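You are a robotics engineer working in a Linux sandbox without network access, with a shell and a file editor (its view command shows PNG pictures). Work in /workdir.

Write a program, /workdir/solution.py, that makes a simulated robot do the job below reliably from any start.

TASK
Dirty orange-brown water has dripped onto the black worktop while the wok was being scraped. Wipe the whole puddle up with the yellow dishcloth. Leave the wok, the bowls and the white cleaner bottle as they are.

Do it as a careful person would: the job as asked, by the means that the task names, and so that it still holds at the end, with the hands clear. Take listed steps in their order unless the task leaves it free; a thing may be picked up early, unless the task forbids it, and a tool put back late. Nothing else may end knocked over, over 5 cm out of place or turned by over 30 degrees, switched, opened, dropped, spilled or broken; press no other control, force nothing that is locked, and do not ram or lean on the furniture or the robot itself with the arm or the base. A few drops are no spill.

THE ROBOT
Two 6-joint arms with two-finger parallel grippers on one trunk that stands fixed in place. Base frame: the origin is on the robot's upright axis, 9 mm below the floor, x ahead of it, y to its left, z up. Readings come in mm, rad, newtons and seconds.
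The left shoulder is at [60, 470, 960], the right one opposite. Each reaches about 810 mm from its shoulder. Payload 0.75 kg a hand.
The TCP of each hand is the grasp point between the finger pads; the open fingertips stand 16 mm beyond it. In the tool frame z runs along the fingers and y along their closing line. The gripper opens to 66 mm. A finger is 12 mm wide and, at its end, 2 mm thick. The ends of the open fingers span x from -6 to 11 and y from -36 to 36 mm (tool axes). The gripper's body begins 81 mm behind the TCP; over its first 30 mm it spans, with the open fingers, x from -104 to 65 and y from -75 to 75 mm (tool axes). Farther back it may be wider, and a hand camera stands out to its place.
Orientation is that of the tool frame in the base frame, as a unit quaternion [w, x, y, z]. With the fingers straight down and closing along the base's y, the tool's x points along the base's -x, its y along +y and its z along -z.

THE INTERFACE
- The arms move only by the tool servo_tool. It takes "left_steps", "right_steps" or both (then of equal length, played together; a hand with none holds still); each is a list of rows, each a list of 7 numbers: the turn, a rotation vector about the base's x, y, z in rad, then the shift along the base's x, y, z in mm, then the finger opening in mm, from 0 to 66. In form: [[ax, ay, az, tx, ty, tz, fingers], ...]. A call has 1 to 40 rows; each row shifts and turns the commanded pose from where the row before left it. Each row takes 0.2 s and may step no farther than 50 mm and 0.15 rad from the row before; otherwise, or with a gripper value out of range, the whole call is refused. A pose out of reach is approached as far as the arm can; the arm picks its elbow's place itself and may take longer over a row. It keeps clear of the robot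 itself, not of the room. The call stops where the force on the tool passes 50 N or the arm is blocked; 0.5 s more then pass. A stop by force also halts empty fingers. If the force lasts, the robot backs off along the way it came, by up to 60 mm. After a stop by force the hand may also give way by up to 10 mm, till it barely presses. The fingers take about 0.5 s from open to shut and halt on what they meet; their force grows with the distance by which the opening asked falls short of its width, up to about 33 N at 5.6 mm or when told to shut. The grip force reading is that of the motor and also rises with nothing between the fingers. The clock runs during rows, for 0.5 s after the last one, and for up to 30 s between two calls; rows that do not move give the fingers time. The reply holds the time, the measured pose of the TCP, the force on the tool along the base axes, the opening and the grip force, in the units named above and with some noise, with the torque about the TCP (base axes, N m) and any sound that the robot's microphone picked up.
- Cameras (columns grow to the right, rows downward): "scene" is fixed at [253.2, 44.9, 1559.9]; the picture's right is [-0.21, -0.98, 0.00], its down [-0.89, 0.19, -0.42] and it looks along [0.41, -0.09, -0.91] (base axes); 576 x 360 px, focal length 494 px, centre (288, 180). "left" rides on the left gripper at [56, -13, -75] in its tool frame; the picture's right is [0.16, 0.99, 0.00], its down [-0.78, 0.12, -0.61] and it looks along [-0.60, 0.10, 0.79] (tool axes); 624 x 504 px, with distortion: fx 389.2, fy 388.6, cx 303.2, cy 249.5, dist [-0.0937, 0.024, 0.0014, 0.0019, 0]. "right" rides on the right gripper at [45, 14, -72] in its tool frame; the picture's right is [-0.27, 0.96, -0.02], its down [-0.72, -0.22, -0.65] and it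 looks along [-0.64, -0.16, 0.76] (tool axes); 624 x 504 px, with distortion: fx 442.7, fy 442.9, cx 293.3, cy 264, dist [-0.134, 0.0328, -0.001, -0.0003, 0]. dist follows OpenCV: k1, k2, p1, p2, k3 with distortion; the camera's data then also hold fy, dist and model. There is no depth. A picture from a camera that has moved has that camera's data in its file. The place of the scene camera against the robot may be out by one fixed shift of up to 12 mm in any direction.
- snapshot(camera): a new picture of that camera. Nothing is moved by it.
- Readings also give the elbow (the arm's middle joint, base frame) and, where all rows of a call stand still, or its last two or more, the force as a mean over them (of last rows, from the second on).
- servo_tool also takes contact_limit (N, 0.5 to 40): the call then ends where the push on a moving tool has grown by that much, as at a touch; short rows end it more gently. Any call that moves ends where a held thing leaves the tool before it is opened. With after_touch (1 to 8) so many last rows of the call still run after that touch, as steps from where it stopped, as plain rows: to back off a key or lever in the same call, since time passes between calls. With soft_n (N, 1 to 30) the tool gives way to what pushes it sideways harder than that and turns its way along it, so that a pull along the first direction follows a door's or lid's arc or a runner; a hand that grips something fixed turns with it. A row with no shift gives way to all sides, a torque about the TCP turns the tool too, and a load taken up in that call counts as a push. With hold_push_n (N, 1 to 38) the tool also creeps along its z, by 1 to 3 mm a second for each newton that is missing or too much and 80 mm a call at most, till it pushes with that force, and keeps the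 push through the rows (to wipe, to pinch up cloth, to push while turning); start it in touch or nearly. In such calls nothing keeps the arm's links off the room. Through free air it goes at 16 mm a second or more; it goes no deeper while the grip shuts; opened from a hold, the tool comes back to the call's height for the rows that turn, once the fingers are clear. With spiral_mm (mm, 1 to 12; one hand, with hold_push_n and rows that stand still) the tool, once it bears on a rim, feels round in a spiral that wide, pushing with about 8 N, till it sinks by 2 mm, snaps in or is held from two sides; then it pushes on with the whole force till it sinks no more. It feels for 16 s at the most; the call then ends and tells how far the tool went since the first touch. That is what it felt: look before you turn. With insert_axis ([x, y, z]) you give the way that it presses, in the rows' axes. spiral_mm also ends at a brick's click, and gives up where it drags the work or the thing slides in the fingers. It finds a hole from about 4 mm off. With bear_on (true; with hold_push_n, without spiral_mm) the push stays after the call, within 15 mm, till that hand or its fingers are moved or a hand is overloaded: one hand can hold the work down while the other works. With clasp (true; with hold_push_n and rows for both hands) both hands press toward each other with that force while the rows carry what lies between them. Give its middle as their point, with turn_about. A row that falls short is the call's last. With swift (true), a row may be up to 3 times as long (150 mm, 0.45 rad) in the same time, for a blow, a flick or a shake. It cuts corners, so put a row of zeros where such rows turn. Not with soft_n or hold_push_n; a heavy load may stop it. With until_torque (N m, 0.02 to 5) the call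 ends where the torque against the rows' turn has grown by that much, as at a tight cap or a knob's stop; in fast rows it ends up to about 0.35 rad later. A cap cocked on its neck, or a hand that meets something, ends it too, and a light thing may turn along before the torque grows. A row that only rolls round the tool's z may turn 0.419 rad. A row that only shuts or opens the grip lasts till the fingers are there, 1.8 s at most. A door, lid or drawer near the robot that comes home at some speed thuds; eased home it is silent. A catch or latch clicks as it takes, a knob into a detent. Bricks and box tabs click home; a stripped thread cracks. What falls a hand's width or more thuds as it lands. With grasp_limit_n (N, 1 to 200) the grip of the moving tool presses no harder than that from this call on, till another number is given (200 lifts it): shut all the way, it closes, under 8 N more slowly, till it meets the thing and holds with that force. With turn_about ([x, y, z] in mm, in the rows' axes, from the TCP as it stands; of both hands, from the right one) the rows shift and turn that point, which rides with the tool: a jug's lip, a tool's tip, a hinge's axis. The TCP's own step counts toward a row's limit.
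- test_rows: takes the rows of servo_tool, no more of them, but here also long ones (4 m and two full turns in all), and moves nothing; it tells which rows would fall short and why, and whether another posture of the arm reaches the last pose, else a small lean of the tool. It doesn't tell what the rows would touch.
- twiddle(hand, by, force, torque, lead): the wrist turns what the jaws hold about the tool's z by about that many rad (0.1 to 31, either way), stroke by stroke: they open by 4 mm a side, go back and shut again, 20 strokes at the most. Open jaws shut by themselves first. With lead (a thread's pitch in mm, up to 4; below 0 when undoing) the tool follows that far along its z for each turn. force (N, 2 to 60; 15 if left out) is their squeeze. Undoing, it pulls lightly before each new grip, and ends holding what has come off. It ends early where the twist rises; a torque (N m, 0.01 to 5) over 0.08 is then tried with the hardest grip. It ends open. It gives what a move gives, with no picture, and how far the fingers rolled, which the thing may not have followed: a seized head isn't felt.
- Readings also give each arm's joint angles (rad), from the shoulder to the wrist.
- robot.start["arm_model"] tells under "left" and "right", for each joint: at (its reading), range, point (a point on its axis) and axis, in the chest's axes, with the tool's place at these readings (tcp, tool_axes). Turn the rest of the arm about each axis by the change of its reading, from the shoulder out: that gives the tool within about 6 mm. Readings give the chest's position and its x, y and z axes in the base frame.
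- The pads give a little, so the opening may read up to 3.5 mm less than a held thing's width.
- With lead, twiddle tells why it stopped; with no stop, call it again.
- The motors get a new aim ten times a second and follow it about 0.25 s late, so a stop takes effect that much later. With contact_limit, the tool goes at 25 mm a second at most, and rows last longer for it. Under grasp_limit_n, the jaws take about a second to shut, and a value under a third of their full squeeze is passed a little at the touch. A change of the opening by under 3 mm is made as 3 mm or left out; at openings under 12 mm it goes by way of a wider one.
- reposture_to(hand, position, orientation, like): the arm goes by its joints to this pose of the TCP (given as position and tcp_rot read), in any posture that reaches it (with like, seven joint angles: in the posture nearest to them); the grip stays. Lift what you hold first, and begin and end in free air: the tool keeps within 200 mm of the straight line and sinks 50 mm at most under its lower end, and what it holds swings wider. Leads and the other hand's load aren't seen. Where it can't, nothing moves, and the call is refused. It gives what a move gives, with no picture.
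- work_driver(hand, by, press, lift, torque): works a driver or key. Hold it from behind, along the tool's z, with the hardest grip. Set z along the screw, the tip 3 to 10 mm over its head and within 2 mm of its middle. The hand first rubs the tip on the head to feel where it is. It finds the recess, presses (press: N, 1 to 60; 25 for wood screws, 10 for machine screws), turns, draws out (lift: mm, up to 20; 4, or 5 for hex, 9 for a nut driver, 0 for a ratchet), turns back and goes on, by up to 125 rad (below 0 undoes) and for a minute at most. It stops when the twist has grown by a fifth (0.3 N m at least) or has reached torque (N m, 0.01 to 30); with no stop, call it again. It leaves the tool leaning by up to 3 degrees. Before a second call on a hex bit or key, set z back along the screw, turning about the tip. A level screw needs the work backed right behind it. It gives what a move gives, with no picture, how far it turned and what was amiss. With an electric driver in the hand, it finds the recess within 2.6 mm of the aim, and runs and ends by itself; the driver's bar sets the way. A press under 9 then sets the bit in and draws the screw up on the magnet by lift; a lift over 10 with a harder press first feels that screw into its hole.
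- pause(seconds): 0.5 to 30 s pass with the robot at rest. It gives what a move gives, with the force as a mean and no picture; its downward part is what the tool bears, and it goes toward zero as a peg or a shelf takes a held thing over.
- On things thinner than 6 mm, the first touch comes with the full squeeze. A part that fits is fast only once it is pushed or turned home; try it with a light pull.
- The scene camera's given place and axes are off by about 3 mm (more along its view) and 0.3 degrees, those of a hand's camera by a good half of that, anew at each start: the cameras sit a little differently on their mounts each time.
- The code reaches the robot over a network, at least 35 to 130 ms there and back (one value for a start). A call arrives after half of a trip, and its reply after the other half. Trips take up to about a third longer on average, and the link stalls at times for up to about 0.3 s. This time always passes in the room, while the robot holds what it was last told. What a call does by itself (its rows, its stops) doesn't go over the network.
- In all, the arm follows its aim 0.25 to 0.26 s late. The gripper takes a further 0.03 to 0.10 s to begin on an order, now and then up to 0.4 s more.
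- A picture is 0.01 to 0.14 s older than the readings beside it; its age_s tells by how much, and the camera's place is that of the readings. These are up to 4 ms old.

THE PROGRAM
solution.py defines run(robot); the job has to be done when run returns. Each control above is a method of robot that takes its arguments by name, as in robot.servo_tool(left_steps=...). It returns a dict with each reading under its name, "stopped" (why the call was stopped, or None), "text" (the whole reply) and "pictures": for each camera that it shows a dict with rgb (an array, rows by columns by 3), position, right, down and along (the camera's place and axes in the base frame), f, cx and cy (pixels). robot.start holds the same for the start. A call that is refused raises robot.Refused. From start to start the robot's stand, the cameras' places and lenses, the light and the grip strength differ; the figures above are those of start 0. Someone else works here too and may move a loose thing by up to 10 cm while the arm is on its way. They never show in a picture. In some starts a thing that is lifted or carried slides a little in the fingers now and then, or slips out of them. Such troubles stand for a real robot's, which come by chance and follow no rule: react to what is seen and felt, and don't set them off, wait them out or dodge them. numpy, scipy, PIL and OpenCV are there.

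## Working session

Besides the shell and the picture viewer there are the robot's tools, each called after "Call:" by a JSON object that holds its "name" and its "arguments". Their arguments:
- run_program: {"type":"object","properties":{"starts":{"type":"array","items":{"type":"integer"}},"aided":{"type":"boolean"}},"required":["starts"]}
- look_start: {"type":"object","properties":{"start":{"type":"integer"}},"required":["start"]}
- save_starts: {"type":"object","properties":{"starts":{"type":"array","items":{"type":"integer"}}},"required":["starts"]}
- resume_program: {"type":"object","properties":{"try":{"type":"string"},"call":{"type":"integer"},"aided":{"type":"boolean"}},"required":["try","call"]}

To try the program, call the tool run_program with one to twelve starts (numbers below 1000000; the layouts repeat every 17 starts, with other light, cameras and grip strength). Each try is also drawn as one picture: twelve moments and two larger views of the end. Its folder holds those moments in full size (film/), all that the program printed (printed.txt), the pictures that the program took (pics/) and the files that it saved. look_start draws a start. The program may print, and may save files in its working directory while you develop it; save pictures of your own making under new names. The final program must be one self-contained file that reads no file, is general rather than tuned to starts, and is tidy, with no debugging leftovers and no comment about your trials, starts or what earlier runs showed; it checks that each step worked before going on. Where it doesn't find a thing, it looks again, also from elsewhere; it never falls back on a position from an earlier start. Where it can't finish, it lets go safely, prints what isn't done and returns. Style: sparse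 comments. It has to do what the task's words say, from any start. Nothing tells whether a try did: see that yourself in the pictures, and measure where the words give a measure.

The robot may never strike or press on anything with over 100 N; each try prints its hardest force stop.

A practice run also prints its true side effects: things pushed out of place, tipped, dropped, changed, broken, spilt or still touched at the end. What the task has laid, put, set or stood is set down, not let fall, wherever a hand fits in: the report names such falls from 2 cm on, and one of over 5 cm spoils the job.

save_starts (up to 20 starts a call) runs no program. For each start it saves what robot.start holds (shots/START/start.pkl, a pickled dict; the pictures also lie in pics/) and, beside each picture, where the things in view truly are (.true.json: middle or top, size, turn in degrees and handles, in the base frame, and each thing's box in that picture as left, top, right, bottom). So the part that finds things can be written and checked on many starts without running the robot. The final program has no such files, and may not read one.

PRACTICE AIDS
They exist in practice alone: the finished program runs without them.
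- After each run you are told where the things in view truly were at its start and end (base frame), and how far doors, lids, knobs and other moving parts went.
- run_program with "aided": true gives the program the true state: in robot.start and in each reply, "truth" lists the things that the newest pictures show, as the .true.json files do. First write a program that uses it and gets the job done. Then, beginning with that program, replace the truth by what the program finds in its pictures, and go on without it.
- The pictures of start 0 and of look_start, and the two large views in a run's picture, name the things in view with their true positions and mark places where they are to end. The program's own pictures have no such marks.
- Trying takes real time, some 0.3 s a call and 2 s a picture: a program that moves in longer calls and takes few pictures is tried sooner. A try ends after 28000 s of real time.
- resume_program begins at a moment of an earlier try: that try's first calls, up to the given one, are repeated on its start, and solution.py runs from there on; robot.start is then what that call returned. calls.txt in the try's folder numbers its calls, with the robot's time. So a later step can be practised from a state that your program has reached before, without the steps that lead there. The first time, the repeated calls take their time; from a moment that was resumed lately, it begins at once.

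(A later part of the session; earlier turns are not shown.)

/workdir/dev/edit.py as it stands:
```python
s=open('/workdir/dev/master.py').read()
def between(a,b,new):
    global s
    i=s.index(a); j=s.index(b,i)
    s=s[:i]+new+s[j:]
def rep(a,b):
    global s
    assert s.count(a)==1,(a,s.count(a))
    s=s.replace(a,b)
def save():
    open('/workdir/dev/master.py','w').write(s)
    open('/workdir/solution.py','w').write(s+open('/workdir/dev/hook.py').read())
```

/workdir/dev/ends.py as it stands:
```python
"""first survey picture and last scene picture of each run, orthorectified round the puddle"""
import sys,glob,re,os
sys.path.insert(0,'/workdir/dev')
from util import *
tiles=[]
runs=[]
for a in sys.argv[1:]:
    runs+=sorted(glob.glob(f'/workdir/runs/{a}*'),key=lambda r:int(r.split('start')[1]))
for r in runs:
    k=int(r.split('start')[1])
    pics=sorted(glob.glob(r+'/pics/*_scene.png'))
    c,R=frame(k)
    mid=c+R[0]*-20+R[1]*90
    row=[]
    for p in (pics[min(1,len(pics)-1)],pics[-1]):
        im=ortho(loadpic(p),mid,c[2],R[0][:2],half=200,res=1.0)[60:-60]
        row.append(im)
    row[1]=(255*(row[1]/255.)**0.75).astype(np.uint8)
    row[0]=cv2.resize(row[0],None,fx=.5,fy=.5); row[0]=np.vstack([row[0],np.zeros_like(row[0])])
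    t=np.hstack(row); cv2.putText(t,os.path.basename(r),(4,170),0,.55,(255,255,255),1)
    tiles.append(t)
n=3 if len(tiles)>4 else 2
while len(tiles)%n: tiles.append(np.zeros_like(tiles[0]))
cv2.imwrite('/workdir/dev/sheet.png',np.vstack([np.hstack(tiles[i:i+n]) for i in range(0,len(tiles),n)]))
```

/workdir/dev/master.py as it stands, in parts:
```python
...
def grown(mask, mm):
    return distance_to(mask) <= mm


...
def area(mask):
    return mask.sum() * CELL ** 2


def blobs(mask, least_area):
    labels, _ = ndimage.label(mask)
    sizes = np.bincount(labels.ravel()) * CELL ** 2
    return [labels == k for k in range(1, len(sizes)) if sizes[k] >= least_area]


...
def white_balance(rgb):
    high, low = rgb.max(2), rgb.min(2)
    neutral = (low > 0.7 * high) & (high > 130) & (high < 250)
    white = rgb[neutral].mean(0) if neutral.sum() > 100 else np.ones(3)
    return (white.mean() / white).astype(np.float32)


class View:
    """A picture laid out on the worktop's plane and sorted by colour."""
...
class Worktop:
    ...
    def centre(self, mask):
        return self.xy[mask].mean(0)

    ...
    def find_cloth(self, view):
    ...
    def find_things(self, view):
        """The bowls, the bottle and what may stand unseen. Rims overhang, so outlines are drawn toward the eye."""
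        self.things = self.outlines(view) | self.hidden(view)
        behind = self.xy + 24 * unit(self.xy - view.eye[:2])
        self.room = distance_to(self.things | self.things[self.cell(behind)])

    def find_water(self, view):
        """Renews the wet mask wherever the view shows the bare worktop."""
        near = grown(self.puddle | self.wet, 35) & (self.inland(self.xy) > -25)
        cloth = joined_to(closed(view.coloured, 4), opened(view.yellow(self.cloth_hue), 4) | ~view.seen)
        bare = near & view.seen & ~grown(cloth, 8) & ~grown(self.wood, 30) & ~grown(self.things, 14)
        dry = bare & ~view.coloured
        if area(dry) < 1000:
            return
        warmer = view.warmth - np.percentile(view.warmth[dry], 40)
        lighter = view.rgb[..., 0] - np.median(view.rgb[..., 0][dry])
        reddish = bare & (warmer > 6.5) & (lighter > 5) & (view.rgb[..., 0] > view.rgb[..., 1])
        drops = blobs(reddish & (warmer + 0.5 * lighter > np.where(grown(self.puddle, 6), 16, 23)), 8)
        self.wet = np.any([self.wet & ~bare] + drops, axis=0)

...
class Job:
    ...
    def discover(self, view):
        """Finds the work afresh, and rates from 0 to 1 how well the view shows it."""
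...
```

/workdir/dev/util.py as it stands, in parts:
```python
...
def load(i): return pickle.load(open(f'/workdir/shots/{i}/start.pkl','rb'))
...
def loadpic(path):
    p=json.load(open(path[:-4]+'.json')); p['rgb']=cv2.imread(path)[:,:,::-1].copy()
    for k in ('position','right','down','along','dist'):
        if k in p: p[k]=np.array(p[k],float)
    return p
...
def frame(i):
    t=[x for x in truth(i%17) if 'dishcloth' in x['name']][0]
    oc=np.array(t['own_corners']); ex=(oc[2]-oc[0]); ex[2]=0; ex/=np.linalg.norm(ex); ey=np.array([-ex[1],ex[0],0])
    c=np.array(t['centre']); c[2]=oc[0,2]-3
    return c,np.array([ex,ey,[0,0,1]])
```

Call:
{"name": "run_program", "arguments": {"starts": [204,205,206,207,208,209,210,211,212,213,214,215]}}

```text
start 204: the program ran to its end; ended at 115 s after 51 calls; force stops 0; side effects: none; picture: runs/022_start204/film.png
truly, at the start (base frame, mm): yellow dishcloth middle [634.0, -82.0, 769.0], its own corners [[530.0, -76.0, 762.0], [600.0, -170.0, 765.0], [739.0, -104.0, 765.0], [662.0, 8.0, 762.0]], 73% lying open; pot cleaner nozzle cap middle [667.0, 281.0, 938.0], turned -134.0 degrees; pot cleaner bottle middle [667.0, 281.0, 847.0], turned -134.0 degrees; rose-pattern rice bowl middle [732.0, 72.0, 855.0], turned 53.0 degrees; rose-pattern rice bowl middle [732.0, 72.0, 838.0], turned 173.0 degrees
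truly, at the end (base frame, mm): yellow dishcloth middle [616.0, -56.0, 771.0], its own corners [[546.0, -132.0, 764.0], [611.0, -134.0, 766.0], [708.0, -11.0, 762.0], [615.0, -9.0, 762.0]], 51% lying open; pot cleaner nozzle cap middle [667.0, 281.0, 938.0], turned -134.0 degrees
truly, parts that move: right pan cupboard door turns from 0 (shut) to 88 (open) degrees: 0 at the start, 0 to 0 on the way, 0 at the end
The puddle is wiped up.

start 205: the program ran to its end; ended at 87 s after 43 calls; force stops 0; side effects: none; picture: runs/022_start205/film.png
truly, at the start (base frame, mm): yellow dishcloth middle [478.0, -48.0, 767.0], its own corners [[376.0, -64.0, 760.0], [464.0, -141.0, 763.0], [586.0, -48.0, 763.0], [488.0, 46.0, 760.0]], 73% lying open; pot cleaner nozzle cap middle [451.0, 239.0, 936.0], turned -116.0 degrees; pot cleaner bottle middle [451.0, 239.0, 845.0], turned -116.0 degrees; rose-pattern rice bowl middle [543.0, 123.0, 853.0], turned 65.0 degrees; rose-pattern rice bowl middle [543.0, 123.0, 836.0], turned -175.0 degrees; rose-pattern rice bowl middle [543.0, 123.0, 819.0], turned -85.0 degrees; rose-pattern rice bowl middle [543.0, 123.0, 802.0], turned -175.0 degrees; plain rice bowl middle [631.0, 47.0, 879.0], turned 35.0 degrees; rose-pattern rice bowl middle [543.0, 123.0, 785.0], turned 155.0 degrees; plain rice bowl middle [631.0, 47.0, 861.0], turned -115.0 degrees; plain rice bowl middle [631.0, 47.0, 842.0], turned 35.0 degrees; plain rice bowl middle [631.0, 47.0, 824.0], turned 95.0 degrees; plain rice bowl middle [631.0, 47.0, 806.0], turned 95.0 degrees; white soup bowl middle [608.0, 311.0, 857.0], turned 15.0 degrees; plain rice bowl middle [631.0, 47.0, 787.0], turned 65.0 degrees; black wok middle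 [561.0, -177.0, 704.0], turned 124.0 degrees
truly, at the end (base frame, mm): yellow dishcloth middle [457.0, -30.0, 768.0], its own corners [[401.0, -97.0, 760.0], [469.0, -111.0, 763.0], [533.0, 32.0, 760.0], [413.0, 25.0, 760.0]], 51% lying open; pot cleaner nozzle cap middle [451.0, 239.0, 936.0], turned -116.0 degrees; pot cleaner bottle middle [451.0, 239.0, 845.0], turned -116.0 degrees; white soup bowl middle [608.0, 311.0, 857.0], turned 15.0 degrees; white soup bowl middle [608.0, 311.0, 840.0], turned 135.0 degrees; white soup bowl middle [608.0, 311.0, 823.0], turned -135.0 degrees; white soup bowl middle [608.0, 311.0, 806.0], turned 135.0 degrees; flowered serving bowl middle [541.0, 756.0, 822.0], turned -85.0 degrees; white soup bowl middle [608.0, 311.0, 789.0], turned 105.0 degrees
The puddle is wiped up.

start 206: the program ran to its end; ended at 85 s after 38 calls; force stops 0; side effects: none; picture: runs/022_start206/film.png
truly, at the start (base frame, mm): yellow dishcloth middle [433.0, -43.0, 765.0], its own corners [[330.0, -56.0, 758.0], [417.0, -135.0, 761.0], [541.0, -44.0, 761.0], [444.0, 51.0, 758.0]], 73% lying open; pot cleaner nozzle cap middle [363.0, 274.0, 934.0], turned -34.0 degrees; rose-pattern rice bowl middle [489.0, 132.0, 851.0], turned 74.0 degrees; rose-pattern rice bowl middle [489.0, 132.0, 834.0], turned -166.0 degrees; pot cleaner bottle middle [363.0, 274.0, 843.0], turned -34.0 degrees; rose-pattern rice bowl middle [489.0, 132.0, 817.0], turned -76.0 degrees; rose-pattern rice bowl middle [489.0, 132.0, 800.0], turned -166.0 degrees; rose-pattern rice bowl middle [489.0, 132.0, 783.0], turned 164.0 degrees; white soup bowl middle [550.0, 294.0, 855.0], turned 7.0 degrees; white soup bowl middle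 [550.0, 294.0, 838.0], turned 127.0 degrees; plain rice bowl middle [587.0, 50.0, 877.0], turned 34.0 degrees; white soup bowl middle [550.0, 294.0, 821.0], turned -143.0 degrees; plain rice bowl middle [587.0, 50.0, 859.0], turned -116.0 degrees; plain rice bowl middle [587.0, 50.0, 840.0], turned 34.0 degrees; glass bowl middle [624.0, 172.0, 851.0], turned 64.0 degrees; white soup bowl middle [550.0, 294.0, 804.0], turned 127.0 degrees
truly, at the end (base frame, mm): yellow dishcloth middle [415.0, -4.0, 766.0], its own corners [[316.0, 2.0, 769.0], [427.0, -101.0, 761.0], [514.0, 31.0, 758.0], [382.0, 64.0, 758.0]], 68% lying open; pot cleaner nozzle cap middle [363.0, 274.0, 934.0], turned -34.0 degrees; pot cleaner bottle middle [363.0, 274.0, 843.0], turned -34.0 degrees; white soup bowl middle [550.0, 294.0, 855.0], turned 7.0 degrees; white soup bowl middle [550.0, 294.0, 838.0], turned 127.0 degrees; white soup bowl middle [550.0, 294.0, 821.0], turned -143.0 degrees; white soup bowl middle [550.0, 294.0, 804.0], turned 127.0 degrees; tap spout middle [695.0, -397.0, 1027.0], turned to 0.0 degrees (shut 0.0, open 45.0); white soup bowl middle [550.0, 294.0, 787.0], turned 97.0 degrees; rose-pattern rice bowl middle [489.0, 132.0, 851.0], turned 74.0 degrees
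truly, parts that move: tap spout turns from 0 (shut) to 45 (open) degrees: 0 at the start, 0 to 0 on the way, 0 at the end
The puddle is wiped up.

start 207: the program ran to its end; ended at 61 s after 28 calls; force stops 0; side effects: none; picture: runs/022_start207/film.png
truly, at the start (base frame, mm): yellow dishcloth middle [473.0, -52.0, 763.0], its own corners [[369.0, -60.0, 756.0], [452.0, -143.0, 759.0], [581.0, -60.0, 760.0], [489.0, 41.0, 756.0]], 73% lying open; pot cleaner nozzle cap middle [489.0, 349.0, 932.0], turned -120.0 degrees; rose-pattern rice bowl middle [550.0, 114.0, 849.0], turned 61.0 degrees; rose-pattern rice bowl middle [550.0, 114.0, 832.0], turned -179.0 degrees; pot cleaner bottle middle [489.0, 349.0, 841.0], turned -120.0 degrees; rose-pattern rice bowl middle [550.0, 114.0, 815.0], turned -89.0 degrees; plain rice bowl middle [632.0, 32.0, 876.0], turned 31.0 degrees; rose-pattern rice bowl middle [550.0, 114.0, 798.0], turned -179.0 degrees; plain rice bowl middle [632.0, 32.0, 857.0], turned -119.0 degrees; plain rice bowl middle [632.0, 32.0, 839.0], turned 31.0 degrees; rose-pattern rice bowl middle [550.0, 114.0, 781.0], turned 151.0 degrees; plain rice bowl middle [632.0, 32.0, 820.0], turned 91.0 degrees; plain rice bowl middle [632.0, 32.0, 802.0], turned 91.0 degrees; white soup bowl middle [617.0, 289.0, 853.0], turned 40.0 degrees; plain rice bowl middle [632.0, 32.0, 783.0], turned 61.0 degrees; white soup bowl middle [617.0, 289.0, 836.0], turned 160.0 degrees
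truly, at the end (base frame, mm): yellow dishcloth middle [449.0, -53.0, 766.0], its own corners [[375.0, -81.0, 764.0], [436.0, -109.0, 760.0], [539.0, -9.0, 757.0], [409.0, -5.0, 756.0]], 44% lying open; pot cleaner nozzle cap middle [489.0, 349.0, 932.0], turned -120.0 degrees; pot cleaner bottle middle [489.0, 349.0, 841.0], turned -120.0 degrees; white soup bowl middle [617.0, 289.0, 853.0], turned 40.0 degrees; white soup bowl middle [617.0, 289.0, 836.0], turned 160.0 degrees; white soup bowl middle [617.0, 289.0, 819.0], turned -110.0 degrees
truly, parts that move: right pan cupboard door turns from 0 (shut) to 88 (open) degrees: 0 at the start, 0 to 0 on the way, 0 at the end
The puddle is wiped up.

start 208: the program ran to its end; ended at 87 s after 37 calls; force stops 0; side effects: none; picture: runs/022_start208/film.png
truly, at the start (base frame, mm): yellow dishcloth middle [518.0, 7.0, 768.0], its own corners [[414.0, -4.0, 761.0], [499.0, -85.0, 764.0], [626.0, 3.0, 764.0], [531.0, 101.0, 761.0]], 73% lying open; pot cleaner nozzle cap middle [491.0, 305.0, 937.0], turned -36.0 degrees; pot cleaner bottle middle [491.0, 305.0, 846.0], turned -36.0 degrees; rose-pattern rice bowl middle [589.0, 175.0, 854.0], turned 63.0 degrees; rose-pattern rice bowl middle [589.0, 175.0, 837.0], turned -177.0 degrees; rose-pattern rice bowl middle [589.0, 175.0, 820.0], turned -87.0 degrees; rose-pattern rice bowl middle [589.0, 175.0, 803.0], turned -177.0 degrees; rose-pattern rice bowl middle [589.0, 175.0, 786.0], turned 153.0 degrees; plain rice bowl middle [674.0, 96.0, 881.0], turned 33.0 degrees; plain rice bowl middle [674.0, 96.0, 862.0], turned -117.0 degrees; plain rice bowl middle [674.0, 96.0, 844.0], turned 33.0 degrees; plain rice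 bowl middle [674.0, 96.0, 825.0], turned 93.0 degrees; glass bowl middle [714.0, 218.0, 854.0], turned 63.0 degrees; plain rice bowl middle [674.0, 96.0, 807.0], turned 93.0 degrees; glass bowl middle [714.0, 218.0, 837.0], turned -177.0 degrees; white soup bowl middle [683.0, 381.0, 858.0], turned 24.0 degrees
truly, at the end (base frame, mm): yellow dishcloth middle [501.0, 7.0, 772.0], its own corners [[419.0, -29.0, 765.0], [481.0, -25.0, 763.0], [588.0, 57.0, 762.0], [441.0, 33.0, 761.0]], 44% lying open; pot cleaner nozzle cap middle [491.0, 305.0, 937.0], turned -36.0 degrees; pot cleaner bottle middle [491.0, 305.0, 846.0], turned -36.0 degrees
The puddle is wiped up.

start 209: the program ran to its end; ended at 66 s after 28 calls; force stops 0; side effects: none; picture: runs/022_start209/film.png
truly, at the start (base frame, mm): yellow dishcloth middle [533.0, -787.0, 768.0], its own corners [[461.0, -712.0, 761.0], [449.0, -828.0, 764.0], [596.0, -875.0, 765.0], [616.0, -740.0, 761.0]], 73% lying open
truly, at the end (base frame, mm): yellow dishcloth middle [539.0, -750.0, 769.0], its own corners [[475.0, -707.0, 762.0], [490.0, -794.0, 764.0], [566.0, -822.0, 762.0], [597.0, -677.0, 761.0]], 55% lying open
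truly, parts that move: right pan cupboard door turns from 0 (shut) to 88 (open) degrees: 0 at the start, 0 to 0 on the way, 0 at the end
The puddle is wiped up.

start 210: the program ran to its end; ended at 60 s after 25 calls; force stops 0; side effects: none; picture: runs/022_start210/film.png
truly, at the start (base frame, mm): yellow dishcloth middle [410.0, -129.0, 762.0], its own corners [[306.0, -133.0, 755.0], [384.0, -220.0, 758.0], [517.0, -142.0, 758.0], [430.0, -37.0, 755.0]], 73% lying open; pot cleaner nozzle cap middle [363.0, 231.0, 931.0], turned -142.0 degrees; pot cleaner bottle middle [363.0, 231.0, 840.0], turned -142.0 degrees; rose-pattern rice bowl middle [485.0, 27.0, 848.0], turned 48.0 degrees; rose-pattern rice bowl middle [485.0, 27.0, 831.0], turned 168.0 degrees; rose-pattern rice bowl middle [485.0, 27.0, 814.0], turned -102.0 degrees; rose-pattern rice bowl middle [485.0, 27.0, 797.0], turned 168.0 degrees; rose-pattern rice bowl middle [485.0, 27.0, 780.0], turned 138.0 degrees; plain rice bowl middle [572.0, -53.0, 875.0], turned 28.0 degrees; white soup bowl middle [564.0, 249.0, 852.0], turned 80.0 degrees; white soup bowl middle [564.0, 249.0, 835.0], turned -160.0 degrees; plain rice bowl middle [572.0, -53.0, 856.0], turned -122.0 degrees; white soup bowl middle [564.0, 249.0, 818.0], turned -70.0 degrees; glass bowl middle [621.0, 65.0, 848.0], turned 58.0 degrees; plain rice bowl middle [572.0, -53.0, 838.0], turned 28.0 degrees; glass bowl middle [621.0, 65.0, 831.0], turned 178.0 degrees
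truly, at the end (base frame, mm): yellow dishcloth middle [390.0, -100.0, 764.0], its own corners [[306.0, -131.0, 765.0], [397.0, -152.0, 758.0], [474.0, -39.0, 755.0], [375.0, -44.0, 755.0]], 48% lying open; pot cleaner nozzle cap middle [363.0, 231.0, 931.0], turned -142.0 degrees; pot cleaner bottle middle [363.0, 231.0, 840.0], turned -142.0 degrees; tap spout middle [636.0, -508.0, 1024.0], turned to 0.0 degrees (shut 0.0, open 45.0); white soup bowl middle [564.0, 249.0, 852.0], turned 80.0 degrees; white soup bowl middle [564.0, 249.0, 835.0], turned -160.0 degrees; white soup bowl middle [564.0, 249.0, 818.0], turned -70.0 degrees; dish soap pump middle [583.0, -735.0, 958.0], slid to -0.0 (shut 0.0, open 13.0); white soup bowl middle [564.0, 249.0, 801.0], turned -160.0 degrees; white soup bowl middle [564.0, 249.0, 784.0], turned 170.0 degrees; spray bottle middle [380.0, -835.0, 887.0], turned -130.0 degrees
truly, parts that move: tap spout turns from 0 (shut) to 45 (open) degrees: 0 at the start, 0 to 0 on the way, 0 at the end; right pan cupboard door turns from 0 (shut) to 88 (open) degrees: 7.8 at the start, 7.8 to 7.8 on the way, 7.8 at the end; dish soap pump slides from 0 (shut) to 13 (open) mm: -0 at the start, -0 to -0 on the way, -0 at the end
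The puddle is wiped up.

start 211: the program ran to its end; ended at 64 s after 26 calls; force stops 0; side effects: none; picture: runs/022_start211/film.png
truly, at the start (base frame, mm): yellow dishcloth middle [465.0, -29.0, 759.0], its own corners [[362.0, -43.0, 752.0], [448.0, -122.0, 755.0], [573.0, -31.0, 755.0], [476.0, 65.0, 752.0]], 73% lying open; pot cleaner nozzle cap middle [389.0, 305.0, 928.0], turned -73.0 degrees; rose-pattern rice bowl middle [533.0, 140.0, 845.0], turned 64.0 degrees; pot cleaner bottle middle [389.0, 305.0, 837.0], turned -73.0 degrees; rose-pattern rice bowl middle [533.0, 140.0, 828.0], turned -176.0 degrees; rose-pattern rice bowl middle [533.0, 140.0, 811.0], turned -86.0 degrees; rose-pattern rice bowl middle [533.0, 140.0, 794.0], turned -176.0 degrees; rose-pattern rice bowl middle [533.0, 140.0, 777.0], turned 154.0 degrees; plain rice bowl middle [619.0, 62.0, 871.0], turned 34.0 degrees; plain rice bowl middle [619.0, 62.0, 853.0], turned -116.0 degrees; plain rice bowl middle [619.0, 62.0, 834.0], turned 34.0 degrees; white soup bowl middle [574.0, 350.0, 849.0], turned 83.0 degrees; plain rice bowl middle [619.0, 62.0, 816.0], turned 94.0 degrees; glass bowl middle [657.0, 185.0, 845.0], turned 64.0 degrees; white soup bowl middle [574.0, 350.0, 832.0], turned -157.0 degrees; plain rice bowl middle [619.0, 62.0, 798.0], turned 94.0 degrees
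truly, at the end (base frame, mm): yellow dishcloth middle [447.0, 5.0, 763.0], its own corners [[362.0, -28.0, 776.0], [428.0, -31.0, 752.0], [554.0, 29.0, 752.0], [394.0, 74.0, 752.0]], 56% lying open; pot cleaner nozzle cap middle [389.0, 305.0, 928.0], turned -73.0 degrees; pot cleaner bottle middle [389.0, 305.0, 837.0], turned -73.0 degrees; white soup bowl middle [574.0, 350.0, 849.0], turned 83.0 degrees; white soup bowl middle [574.0, 350.0, 832.0], turned -157.0 degrees; white soup bowl middle [574.0, 350.0, 815.0], turned -67.0 degrees; white soup bowl middle [574.0, 350.0, 798.0], turned -157.0 degrees; white soup bowl middle [574.0, 350.0, 781.0], turned 173.0 degrees
The puddle is wiped up.

start 212: the program ran to its end; ended at 62 s after 25 calls; force stops 0; side effects: none; picture: runs/022_start212/film.png
truly, at the start (base frame, mm): yellow dishcloth middle [456.0, -136.0, 759.0], its own corners [[353.0, -144.0, 752.0], [434.0, -228.0, 755.0], [564.0, -145.0, 755.0], [474.0, -43.0, 752.0]], 73% lying open; pot cleaner nozzle cap middle [438.0, 255.0, 928.0], turned -119.0 degrees; pot cleaner bottle middle [438.0, 255.0, 837.0], turned -119.0 degrees; rose-pattern rice bowl middle [526.0, 43.0, 845.0], turned 38.0 degrees; rose-pattern rice bowl middle [526.0, 43.0, 828.0], turned 158.0 degrees; rose-pattern rice bowl middle [526.0, 43.0, 811.0], turned -112.0 degrees; rose-pattern rice bowl middle [526.0, 43.0, 794.0], turned 158.0 degrees; plain rice bowl middle [616.0, -54.0, 872.0], turned 30.0 degrees; rose-pattern rice bowl middle [526.0, 43.0, 777.0], turned 128.0 degrees; plain rice bowl middle [616.0, -54.0, 853.0], turned -120.0 degrees; plain rice bowl middle [616.0, -54.0, 835.0], turned 30.0 degrees; plain rice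 bowl middle [616.0, -54.0, 816.0], turned 90.0 degrees; white soup bowl middle [612.0, 215.0, 849.0], turned 78.0 degrees; plain rice bowl middle [616.0, -54.0, 798.0], turned 90.0 degrees; white soup bowl middle [612.0, 215.0, 832.0], turned -162.0 degrees; plain rice bowl middle [616.0, -54.0, 779.0], turned 60.0 degrees
truly, at the end (base frame, mm): yellow dishcloth middle [452.0, -123.0, 760.0], its own corners [[362.0, -130.0, 752.0], [432.0, -209.0, 755.0], [549.0, -104.0, 752.0], [458.0, -39.0, 752.0]], 59% lying open; pot cleaner nozzle cap middle [438.0, 255.0, 928.0], turned -119.0 degrees; pot cleaner bottle middle [438.0, 255.0, 837.0], turned -119.0 degrees; tap spout middle [695.0, -507.0, 1021.0], turned to 0.0 degrees (shut 0.0, open 45.0); white soup bowl middle [612.0, 215.0, 849.0], turned 78.0 degrees; white soup bowl middle [612.0, 215.0, 832.0], turned -162.0 degrees
truly, parts that move: tap spout turns from 0 (shut) to 45 (open) degrees: 0 at the start, 0 to 0 on the way, 0 at the end
The puddle is wiped up.

start 213: the program ran to its end; ended at 66 s after 26 calls; force stops 0; side effects: none; picture: runs/022_start213/film.png
truly, at the start (base frame, mm): yellow dishcloth middle [519.0, 423.0, 768.0], its own corners [[446.0, 349.0, 762.0], [563.0, 340.0, 765.0], [605.0, 488.0, 765.0], [470.0, 504.0, 762.0]], 73% lying open; rose-pattern rice bowl middle [451.0, 600.0, 855.0], turned 106.0 degrees; rose-pattern rice bowl middle [451.0, 600.0, 838.0], turned -134.0 degrees; rose-pattern rice bowl middle [451.0, 600.0, 821.0], turned -44.0 degrees; rose-pattern rice bowl middle [451.0, 600.0, 804.0], turned -134.0 degrees; pot cleaner bottle middle [251.0, 618.0, 847.0], turned -13.0 degrees; rose-pattern rice bowl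 middle [451.0, 600.0, 787.0], turned -164.0 degrees; plain rice bowl middle [583.0, 590.0, 881.0], turned 72.0 degrees; plain rice bowl middle [583.0, 590.0, 863.0], turned -78.0 degrees; plain rice bowl middle [583.0, 590.0, 844.0], turned 72.0 degrees; plain rice bowl middle [583.0, 590.0, 826.0], turned 132.0 degrees; plain rice bowl middle [583.0, 590.0, 807.0], turned 132.0 degrees; plain rice bowl middle [583.0, 590.0, 789.0], turned 102.0 degrees; glass bowl middle [537.0, 710.0, 855.0], turned 102.0 degrees; glass bowl middle [537.0, 710.0, 838.0], turned -138.0 degrees; glass bowl middle [537.0, 710.0, 821.0], turned -48.0 degrees
truly, at the end (base frame, mm): yellow dishcloth middle [482.0, 429.0, 771.0], its own corners [[461.0, 355.0, 767.0], [472.0, 386.0, 762.0], [544.0, 499.0, 762.0], [404.0, 471.0, 762.0]], 49% lying open; pot cleaner nozzle cap middle [251.0, 618.0, 938.0], turned -13.0 degrees; pot cleaner bottle middle [251.0, 618.0, 847.0], turned -13.0 degrees
truly, parts that move: right pan cupboard door turns from 0 (shut) to 88 (open) degrees: 16.7 at the start, 16.7 to 16.7 on the way, 16.7 at the end
The puddle is wiped up.

start 214: the program ran to its end; ended at 60 s after 25 calls; force stops 0; side effects: none; picture: runs/022_start214/film.png
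truly, at the start (base frame, mm): yellow dishcloth middle [439.0, -175.0, 757.0], its own corners [[335.0, -172.0, 751.0], [408.0, -264.0, 754.0], [545.0, -195.0, 754.0], [465.0, -85.0, 751.0]], 73% lying open; pot cleaner nozzle cap middle [423.0, 210.0, 927.0], turned -36.0 degrees; pot cleaner bottle middle [423.0, 210.0, 836.0], turned -36.0 degrees; tap spout middle [640.0, -568.0, 1019.0], turned to 0.0 degrees (shut 0.0, open 45.0); rose-pattern rice bowl middle [533.0, -19.0, 844.0], turned 54.0 degrees; rose-pattern rice bowl middle [533.0, -19.0, 827.0], turned 174.0 degrees; rose-pattern rice bowl middle [533.0, -19.0, 810.0], turned -96.0 degrees; rose-pattern rice bowl middle [533.0, -19.0, 793.0], turned 174.0 degrees; rose-pattern rice bowl middle [533.0, -19.0, 776.0], turned 144.0 degrees; plain rice bowl middle [606.0, -110.0, 870.0], turned 24.0 degrees; plain rice bowl middle [606.0, -110.0, 852.0], turned -126.0 degrees; black wok middle [497.0, -317.0, 694.0], turned 113.0 degrees; plain rice bowl middle [606.0, -110.0, 833.0], turned 24.0 degrees; plain rice bowl middle [606.0, -110.0, 815.0], turned 84.0 degrees; white soup bowl middle [628.0, 164.0, 848.0], turned 44.0 degrees; white soup bowl middle [628.0, 164.0, 831.0], turned 164.0 degrees
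truly, at the end (base frame, mm): yellow dishcloth middle [421.0, -143.0, 756.0], its own corners [[348.0, -151.0, 751.0], [407.0, -230.0, 754.0], [519.0, -120.0, 751.0], [407.0, -57.0, 751.0]], 59% lying open; pot cleaner nozzle cap middle [423.0, 210.0, 927.0], turned -36.0 degrees; pot cleaner bottle middle [423.0, 210.0, 836.0], turned -36.0 degrees; tap spout middle [640.0, -568.0, 1019.0], turned to 0.0 degrees (shut 0.0, open 45.0); spray bottle middle [365.0, -813.0, 883.0], turned -89.0 degrees; dish soap pump middle [599.0, -790.0, 953.0], slid to -0.0 (shut 0.0, open 13.0)
truly, parts that move: tap spout turns from 0 (shut) to 45 (open) degrees: 0 at the start, 0 to 0 on the way, 0 at the end; dish soap pump slides from 0 (shut) to 13 (open) mm: -0 at the start, -0 to -0 on the way, -0 at the end
The puddle is wiped up.

start 215: the program ran to its end; ended at 61 s after 26 calls; force stops 0; side effects: none; picture: runs/022_start215/film.png
truly, at the start (base frame, mm): yellow dishcloth middle [553.0, -3.0, 768.0], its own corners [[451.0, -22.0, 761.0], [541.0, -96.0, 764.0], [661.0, 0.0, 764.0], [560.0, 91.0, 761.0]], 73% lying open; pot cleaner nozzle cap middle [534.0, 340.0, 937.0], turned -57.0 degrees; pot cleaner bottle middle [534.0, 340.0, 846.0], turned -57.0 degrees; rose-pattern rice bowl middle [613.0, 169.0, 854.0], turned 66.0 degrees; rose-pattern rice bowl middle [613.0, 169.0, 837.0], turned -174.0 degrees; rose-pattern rice bowl middle [613.0, 169.0, 820.0], turned -84.0 degrees; rose-pattern rice bowl middle [613.0, 169.0, 803.0], turned -174.0 degrees; rose-pattern rice bowl middle [613.0, 169.0, 786.0], turned 156.0 degrees; white soup bowl middle [685.0, 370.0, 858.0], turned 74.0 degrees; plain rice bowl middle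 [702.0, 96.0, 881.0], turned 36.0 degrees; white soup bowl middle [685.0, 370.0, 841.0], turned -166.0 degrees; plain rice bowl middle [702.0, 96.0, 862.0], turned -114.0 degrees; white soup bowl middle [685.0, 370.0, 824.0], turned -76.0 degrees; plain rice bowl middle [702.0, 96.0, 844.0], turned 36.0 degrees; glass bowl middle [734.0, 220.0, 854.0], turned 66.0 degrees; white soup bowl middle [685.0, 370.0, 807.0], turned -166.0 degrees
truly, at the end (base frame, mm): yellow dishcloth middle [539.0, 33.0, 772.0], its own corners [[453.0, 9.0, 777.0], [539.0, -8.0, 761.0], [643.0, 65.0, 761.0], [480.0, 95.0, 761.0]], 56% lying open; pot cleaner nozzle cap middle [534.0, 340.0, 937.0], turned -57.0 degrees; pot cleaner bottle middle [534.0, 340.0, 846.0], turned -57.0 degrees
The puddle is wiped up.
```

```bash
cd /workdir && python3 dev/wok.py 022 && cp dev/sheet.png dev/a.png && (cd dev && python3 speck.py 022 | cut -c1-95) && python3 dev/ends.py 022
```

```text
022_start204  in: s -99.0 w   4.5 l -36.7 hue   0 | out: s -99.0 w   4.5 l -36.7 hue   0 | sd w
022_start205  in: s -99.0 w   3.0 l -50.5 hue   0 | out: s  12.0 w   4.1 l  15.9 hue 327 | sd w
022_start206  in: s   4.6 w   4.1 l   1.1 hue 306 | out: s  23.6 w  13.3 l  20.6 hue  24 | sd w
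022_start207  in: s   7.3 w   4.5 l   5.5 hue 281 | out: s  13.2 w   4.1 l  18.2 hue 239 | sd w
022_start208  in: s -99.0 w   2.3 l -50.5 hue   0 | out: s -99.0 w   2.3 l -50.5 hue   0 | sd w
022_start209  in: s -99.0 w   2.9 l  63.7 hue 230 | out: s  11.6 w   4.5 l  14.3 hue 247 | sd w
022_start210  in: s -99.0 w   6.1 l -44.1 hue   0 | out: s -99.0 w   6.1 l -44.1 hue   0 | sd w
022_start211  in: s -99.0 w   2.3 l -58.7 hue   0 | out: s   9.4 w   4.2 l  10.3 hue  13 | sd w
022_start212  in: s -99.0 w   5.2 l -52.9 hue   0 | out: s   4.7 w   4.0 l   1.3 hue 228 | sd w
022_start213  in: s -99.0 w   4.5 l -52.6 hue   0 | out: s  14.0 w   4.1 l  19.9 hue 287 | sd w
022_start214  in: s   8.7 w   4.1 l   9.2 hue 283 | out: s  14.5 w   5.1 l  18.8 hue 299 | sd w
022_start215  in: s -99.0 w   5.5 l -56.9 hue   0 | out: s  12.0 w   4.3 l  15.6 hue 266 | sd w
```

View /workdir/dev/a.png

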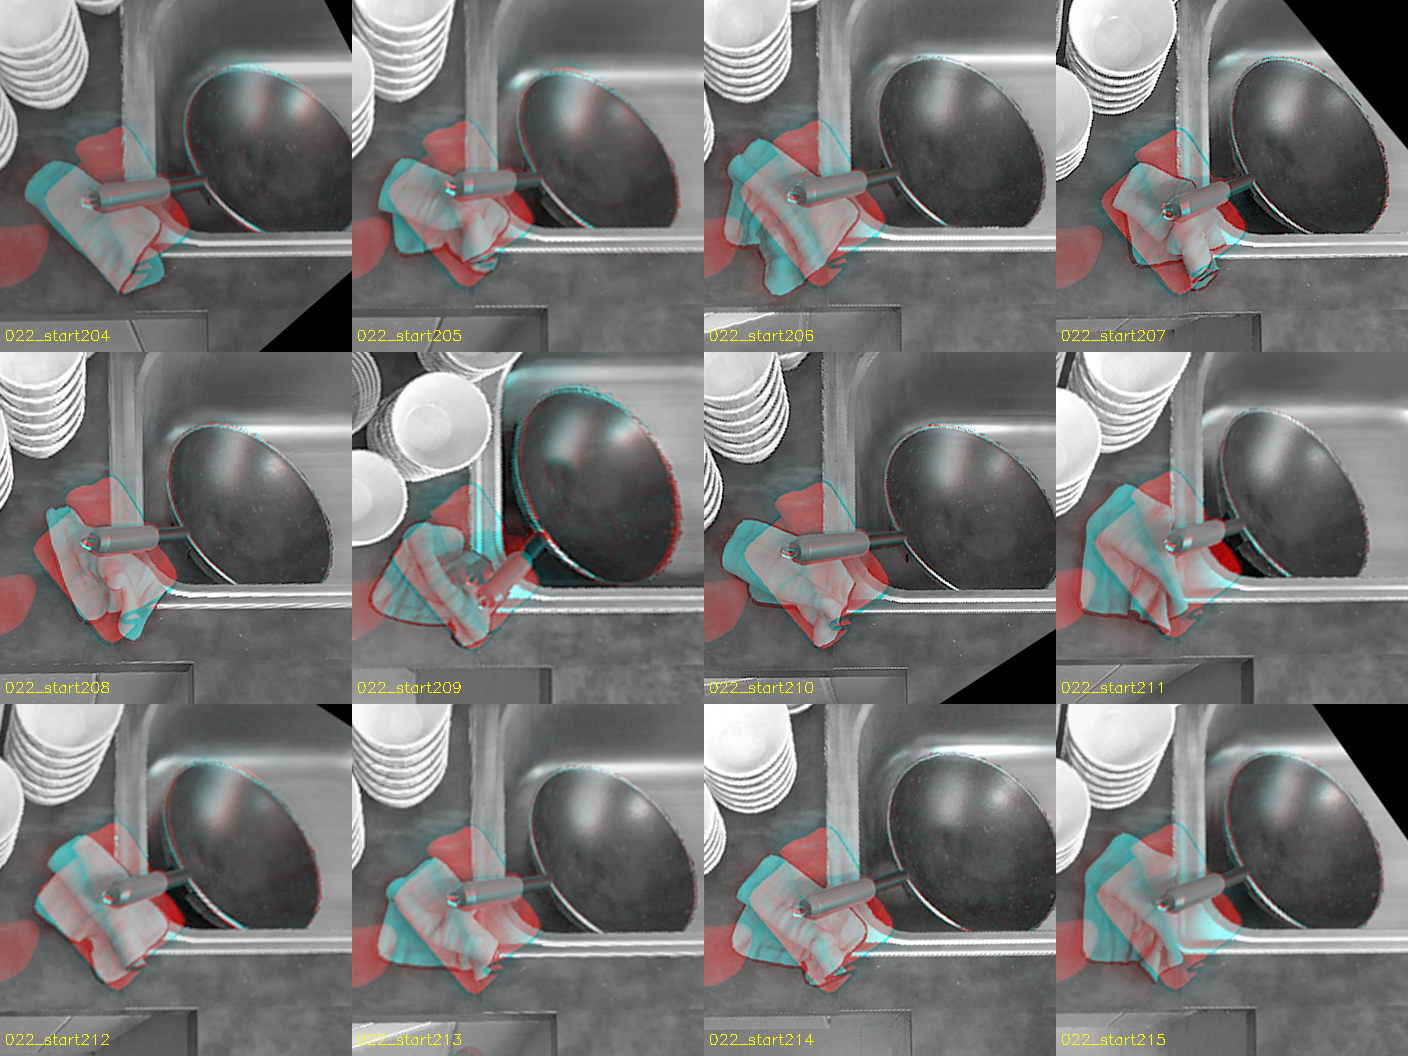

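View /workdir/dev/sheet.png

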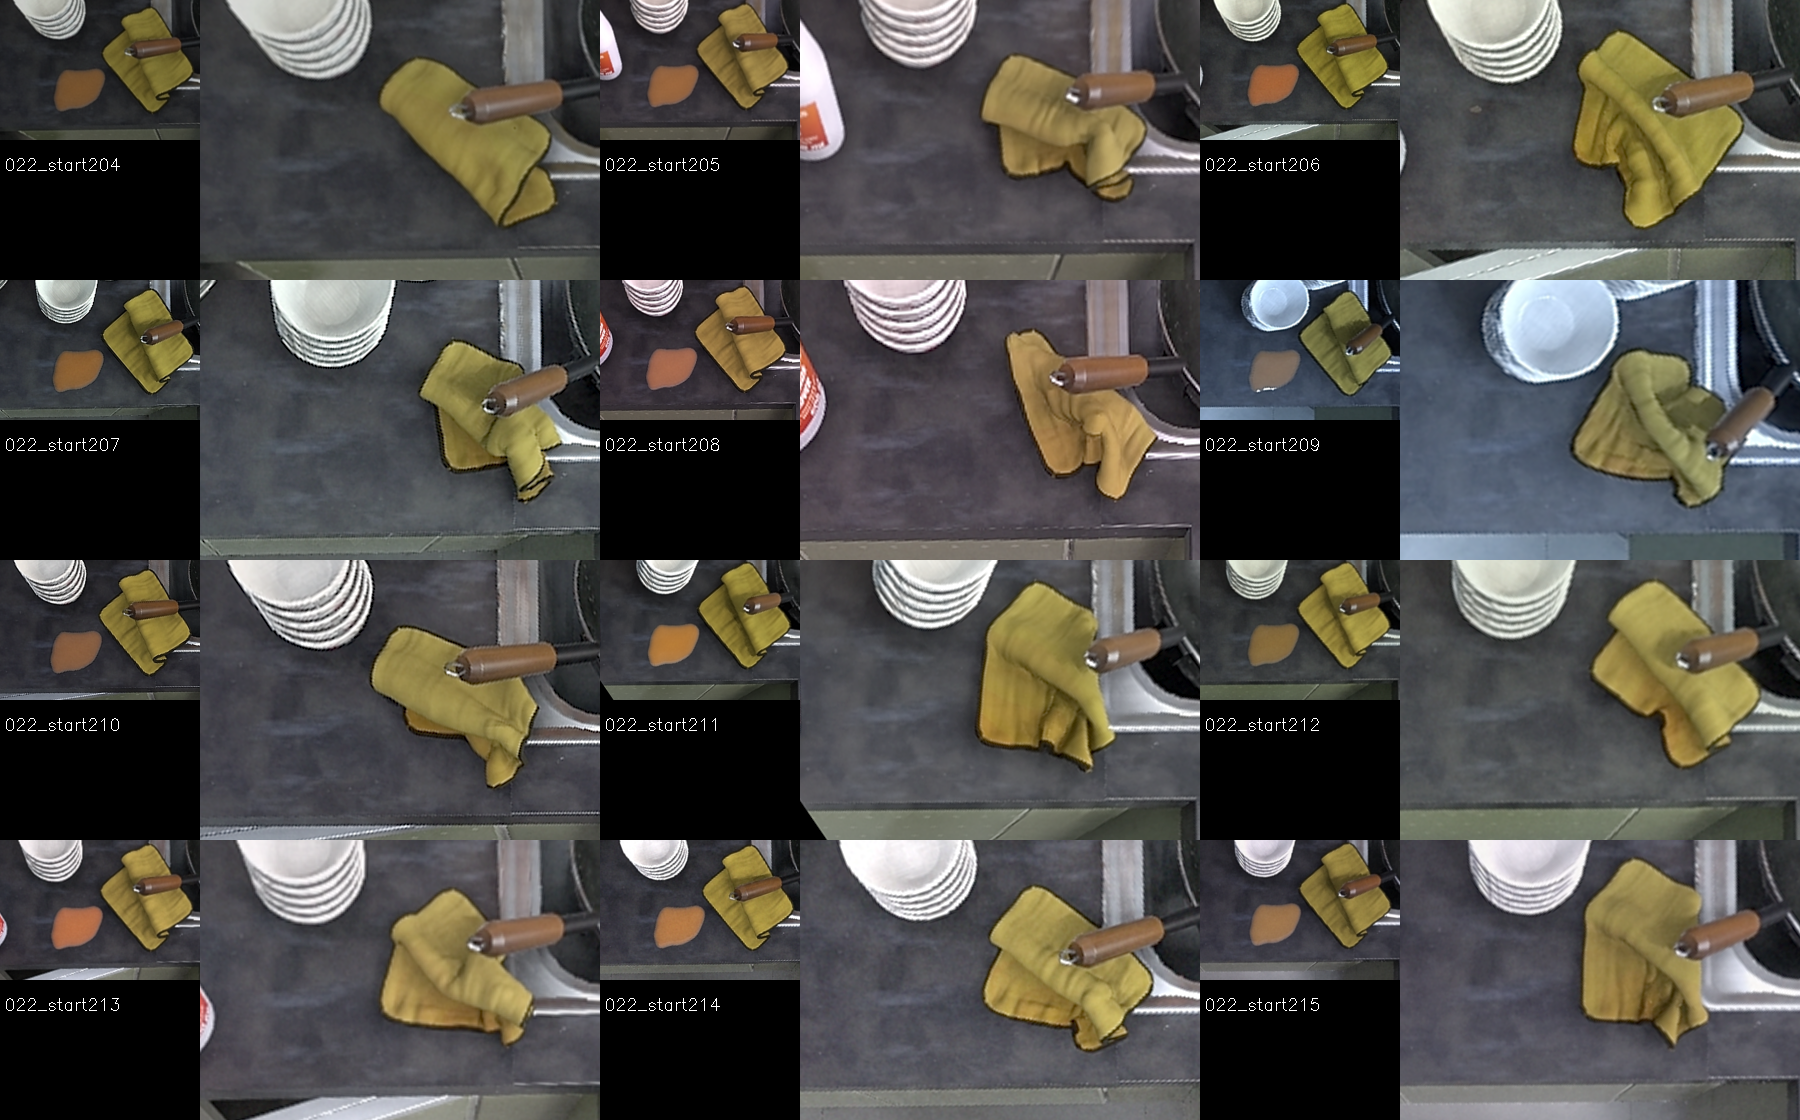

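```bash
cd /workdir/dev && cmp master.py ../solution.py && cp master.py solution_v5.py && python3 - <<'E'
from edit import *
rep('''(warmer + 0.5 * lighter > np.where(grown(self.puddle, 6), 16, 23))''','''(warmer + 0.5 * lighter > 16.5)''')
rep('''near = grown(self.puddle | self.wet, 35)''','''near = grown(self.puddle | self.wet, 50)''')
save()
E
cp master.py ../solution.py
cat > wet.py <<'E'
from util import *
import sys,glob
import master as S
from multiprocessing import Pool
class Fake:
    def __init__(s,st): s.start=st
def one(r):
    cv2.setNumThreads(1)
    k=int(r.split('start')[1]); pics=sorted(glob.glob(r+'/pics/*_scene.png'))
    st=dict(load(k%17)); st['pictures']=dict(st['pictures']); st['pictures']['scene']=loadpic(pics[0])
    J=S.Job(Fake(st)); t=J.top; first,last,bal=pics[1],pics[-1],J.balance['scene']
    end=sorted(glob.glob(r+'/pics/*.png'))[-1]
    if 'scene' not in end:
        hp=sorted(glob.glob(r+'/pics/*_'+end.split('_')[-1])); first,last=hp[1],hp[-1]; bal=S.white_balance(loadpic(first)['rgb'])
    if J.discover(S.View(t.grid,loadpic(first),bal))<0.5: return r[14:]+' no view'
    v=S.View(t.grid,loadpic(last),bal); t.wet=t.nothing; t.find_cloth(v); t.find_things(v); t.find_water(v)
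    c,R=frame(k)
    return f"{r[14:]}{'(hand)' if 'scene' not in end else ''}: {[(int(S.area(b)),(R[:2,:2]@(t.centre(b)-c[:2])).round().tolist()) for b in S.blobs(t.wet,1)]}"
if __name__=='__main__':
    runs=[r for a in sys.argv[1:] for r in sorted(glob.glob(f'/workdir/runs/{a}*'))]
    with Pool(4) as p: res=p.map(one,runs)
    print(len(res)); print('\n'.join(m for m in res if not m.endswith(': []') or 'hand' in m))
E
python3 wet.py 012 015 016 021 022
```

```text
51
012_start33(hand): []
012_start75(hand): []
012_start88(hand): []
012_start9: [(20, [-44.0, 196.0])]
015_start33(hand): []
016_start116(hand): []
016_start118: [(16, [-87.0, 182.0])]
021_start116(hand): []
021_start33(hand): []
022_start206: [(40, [11.0, 215.0])]
```

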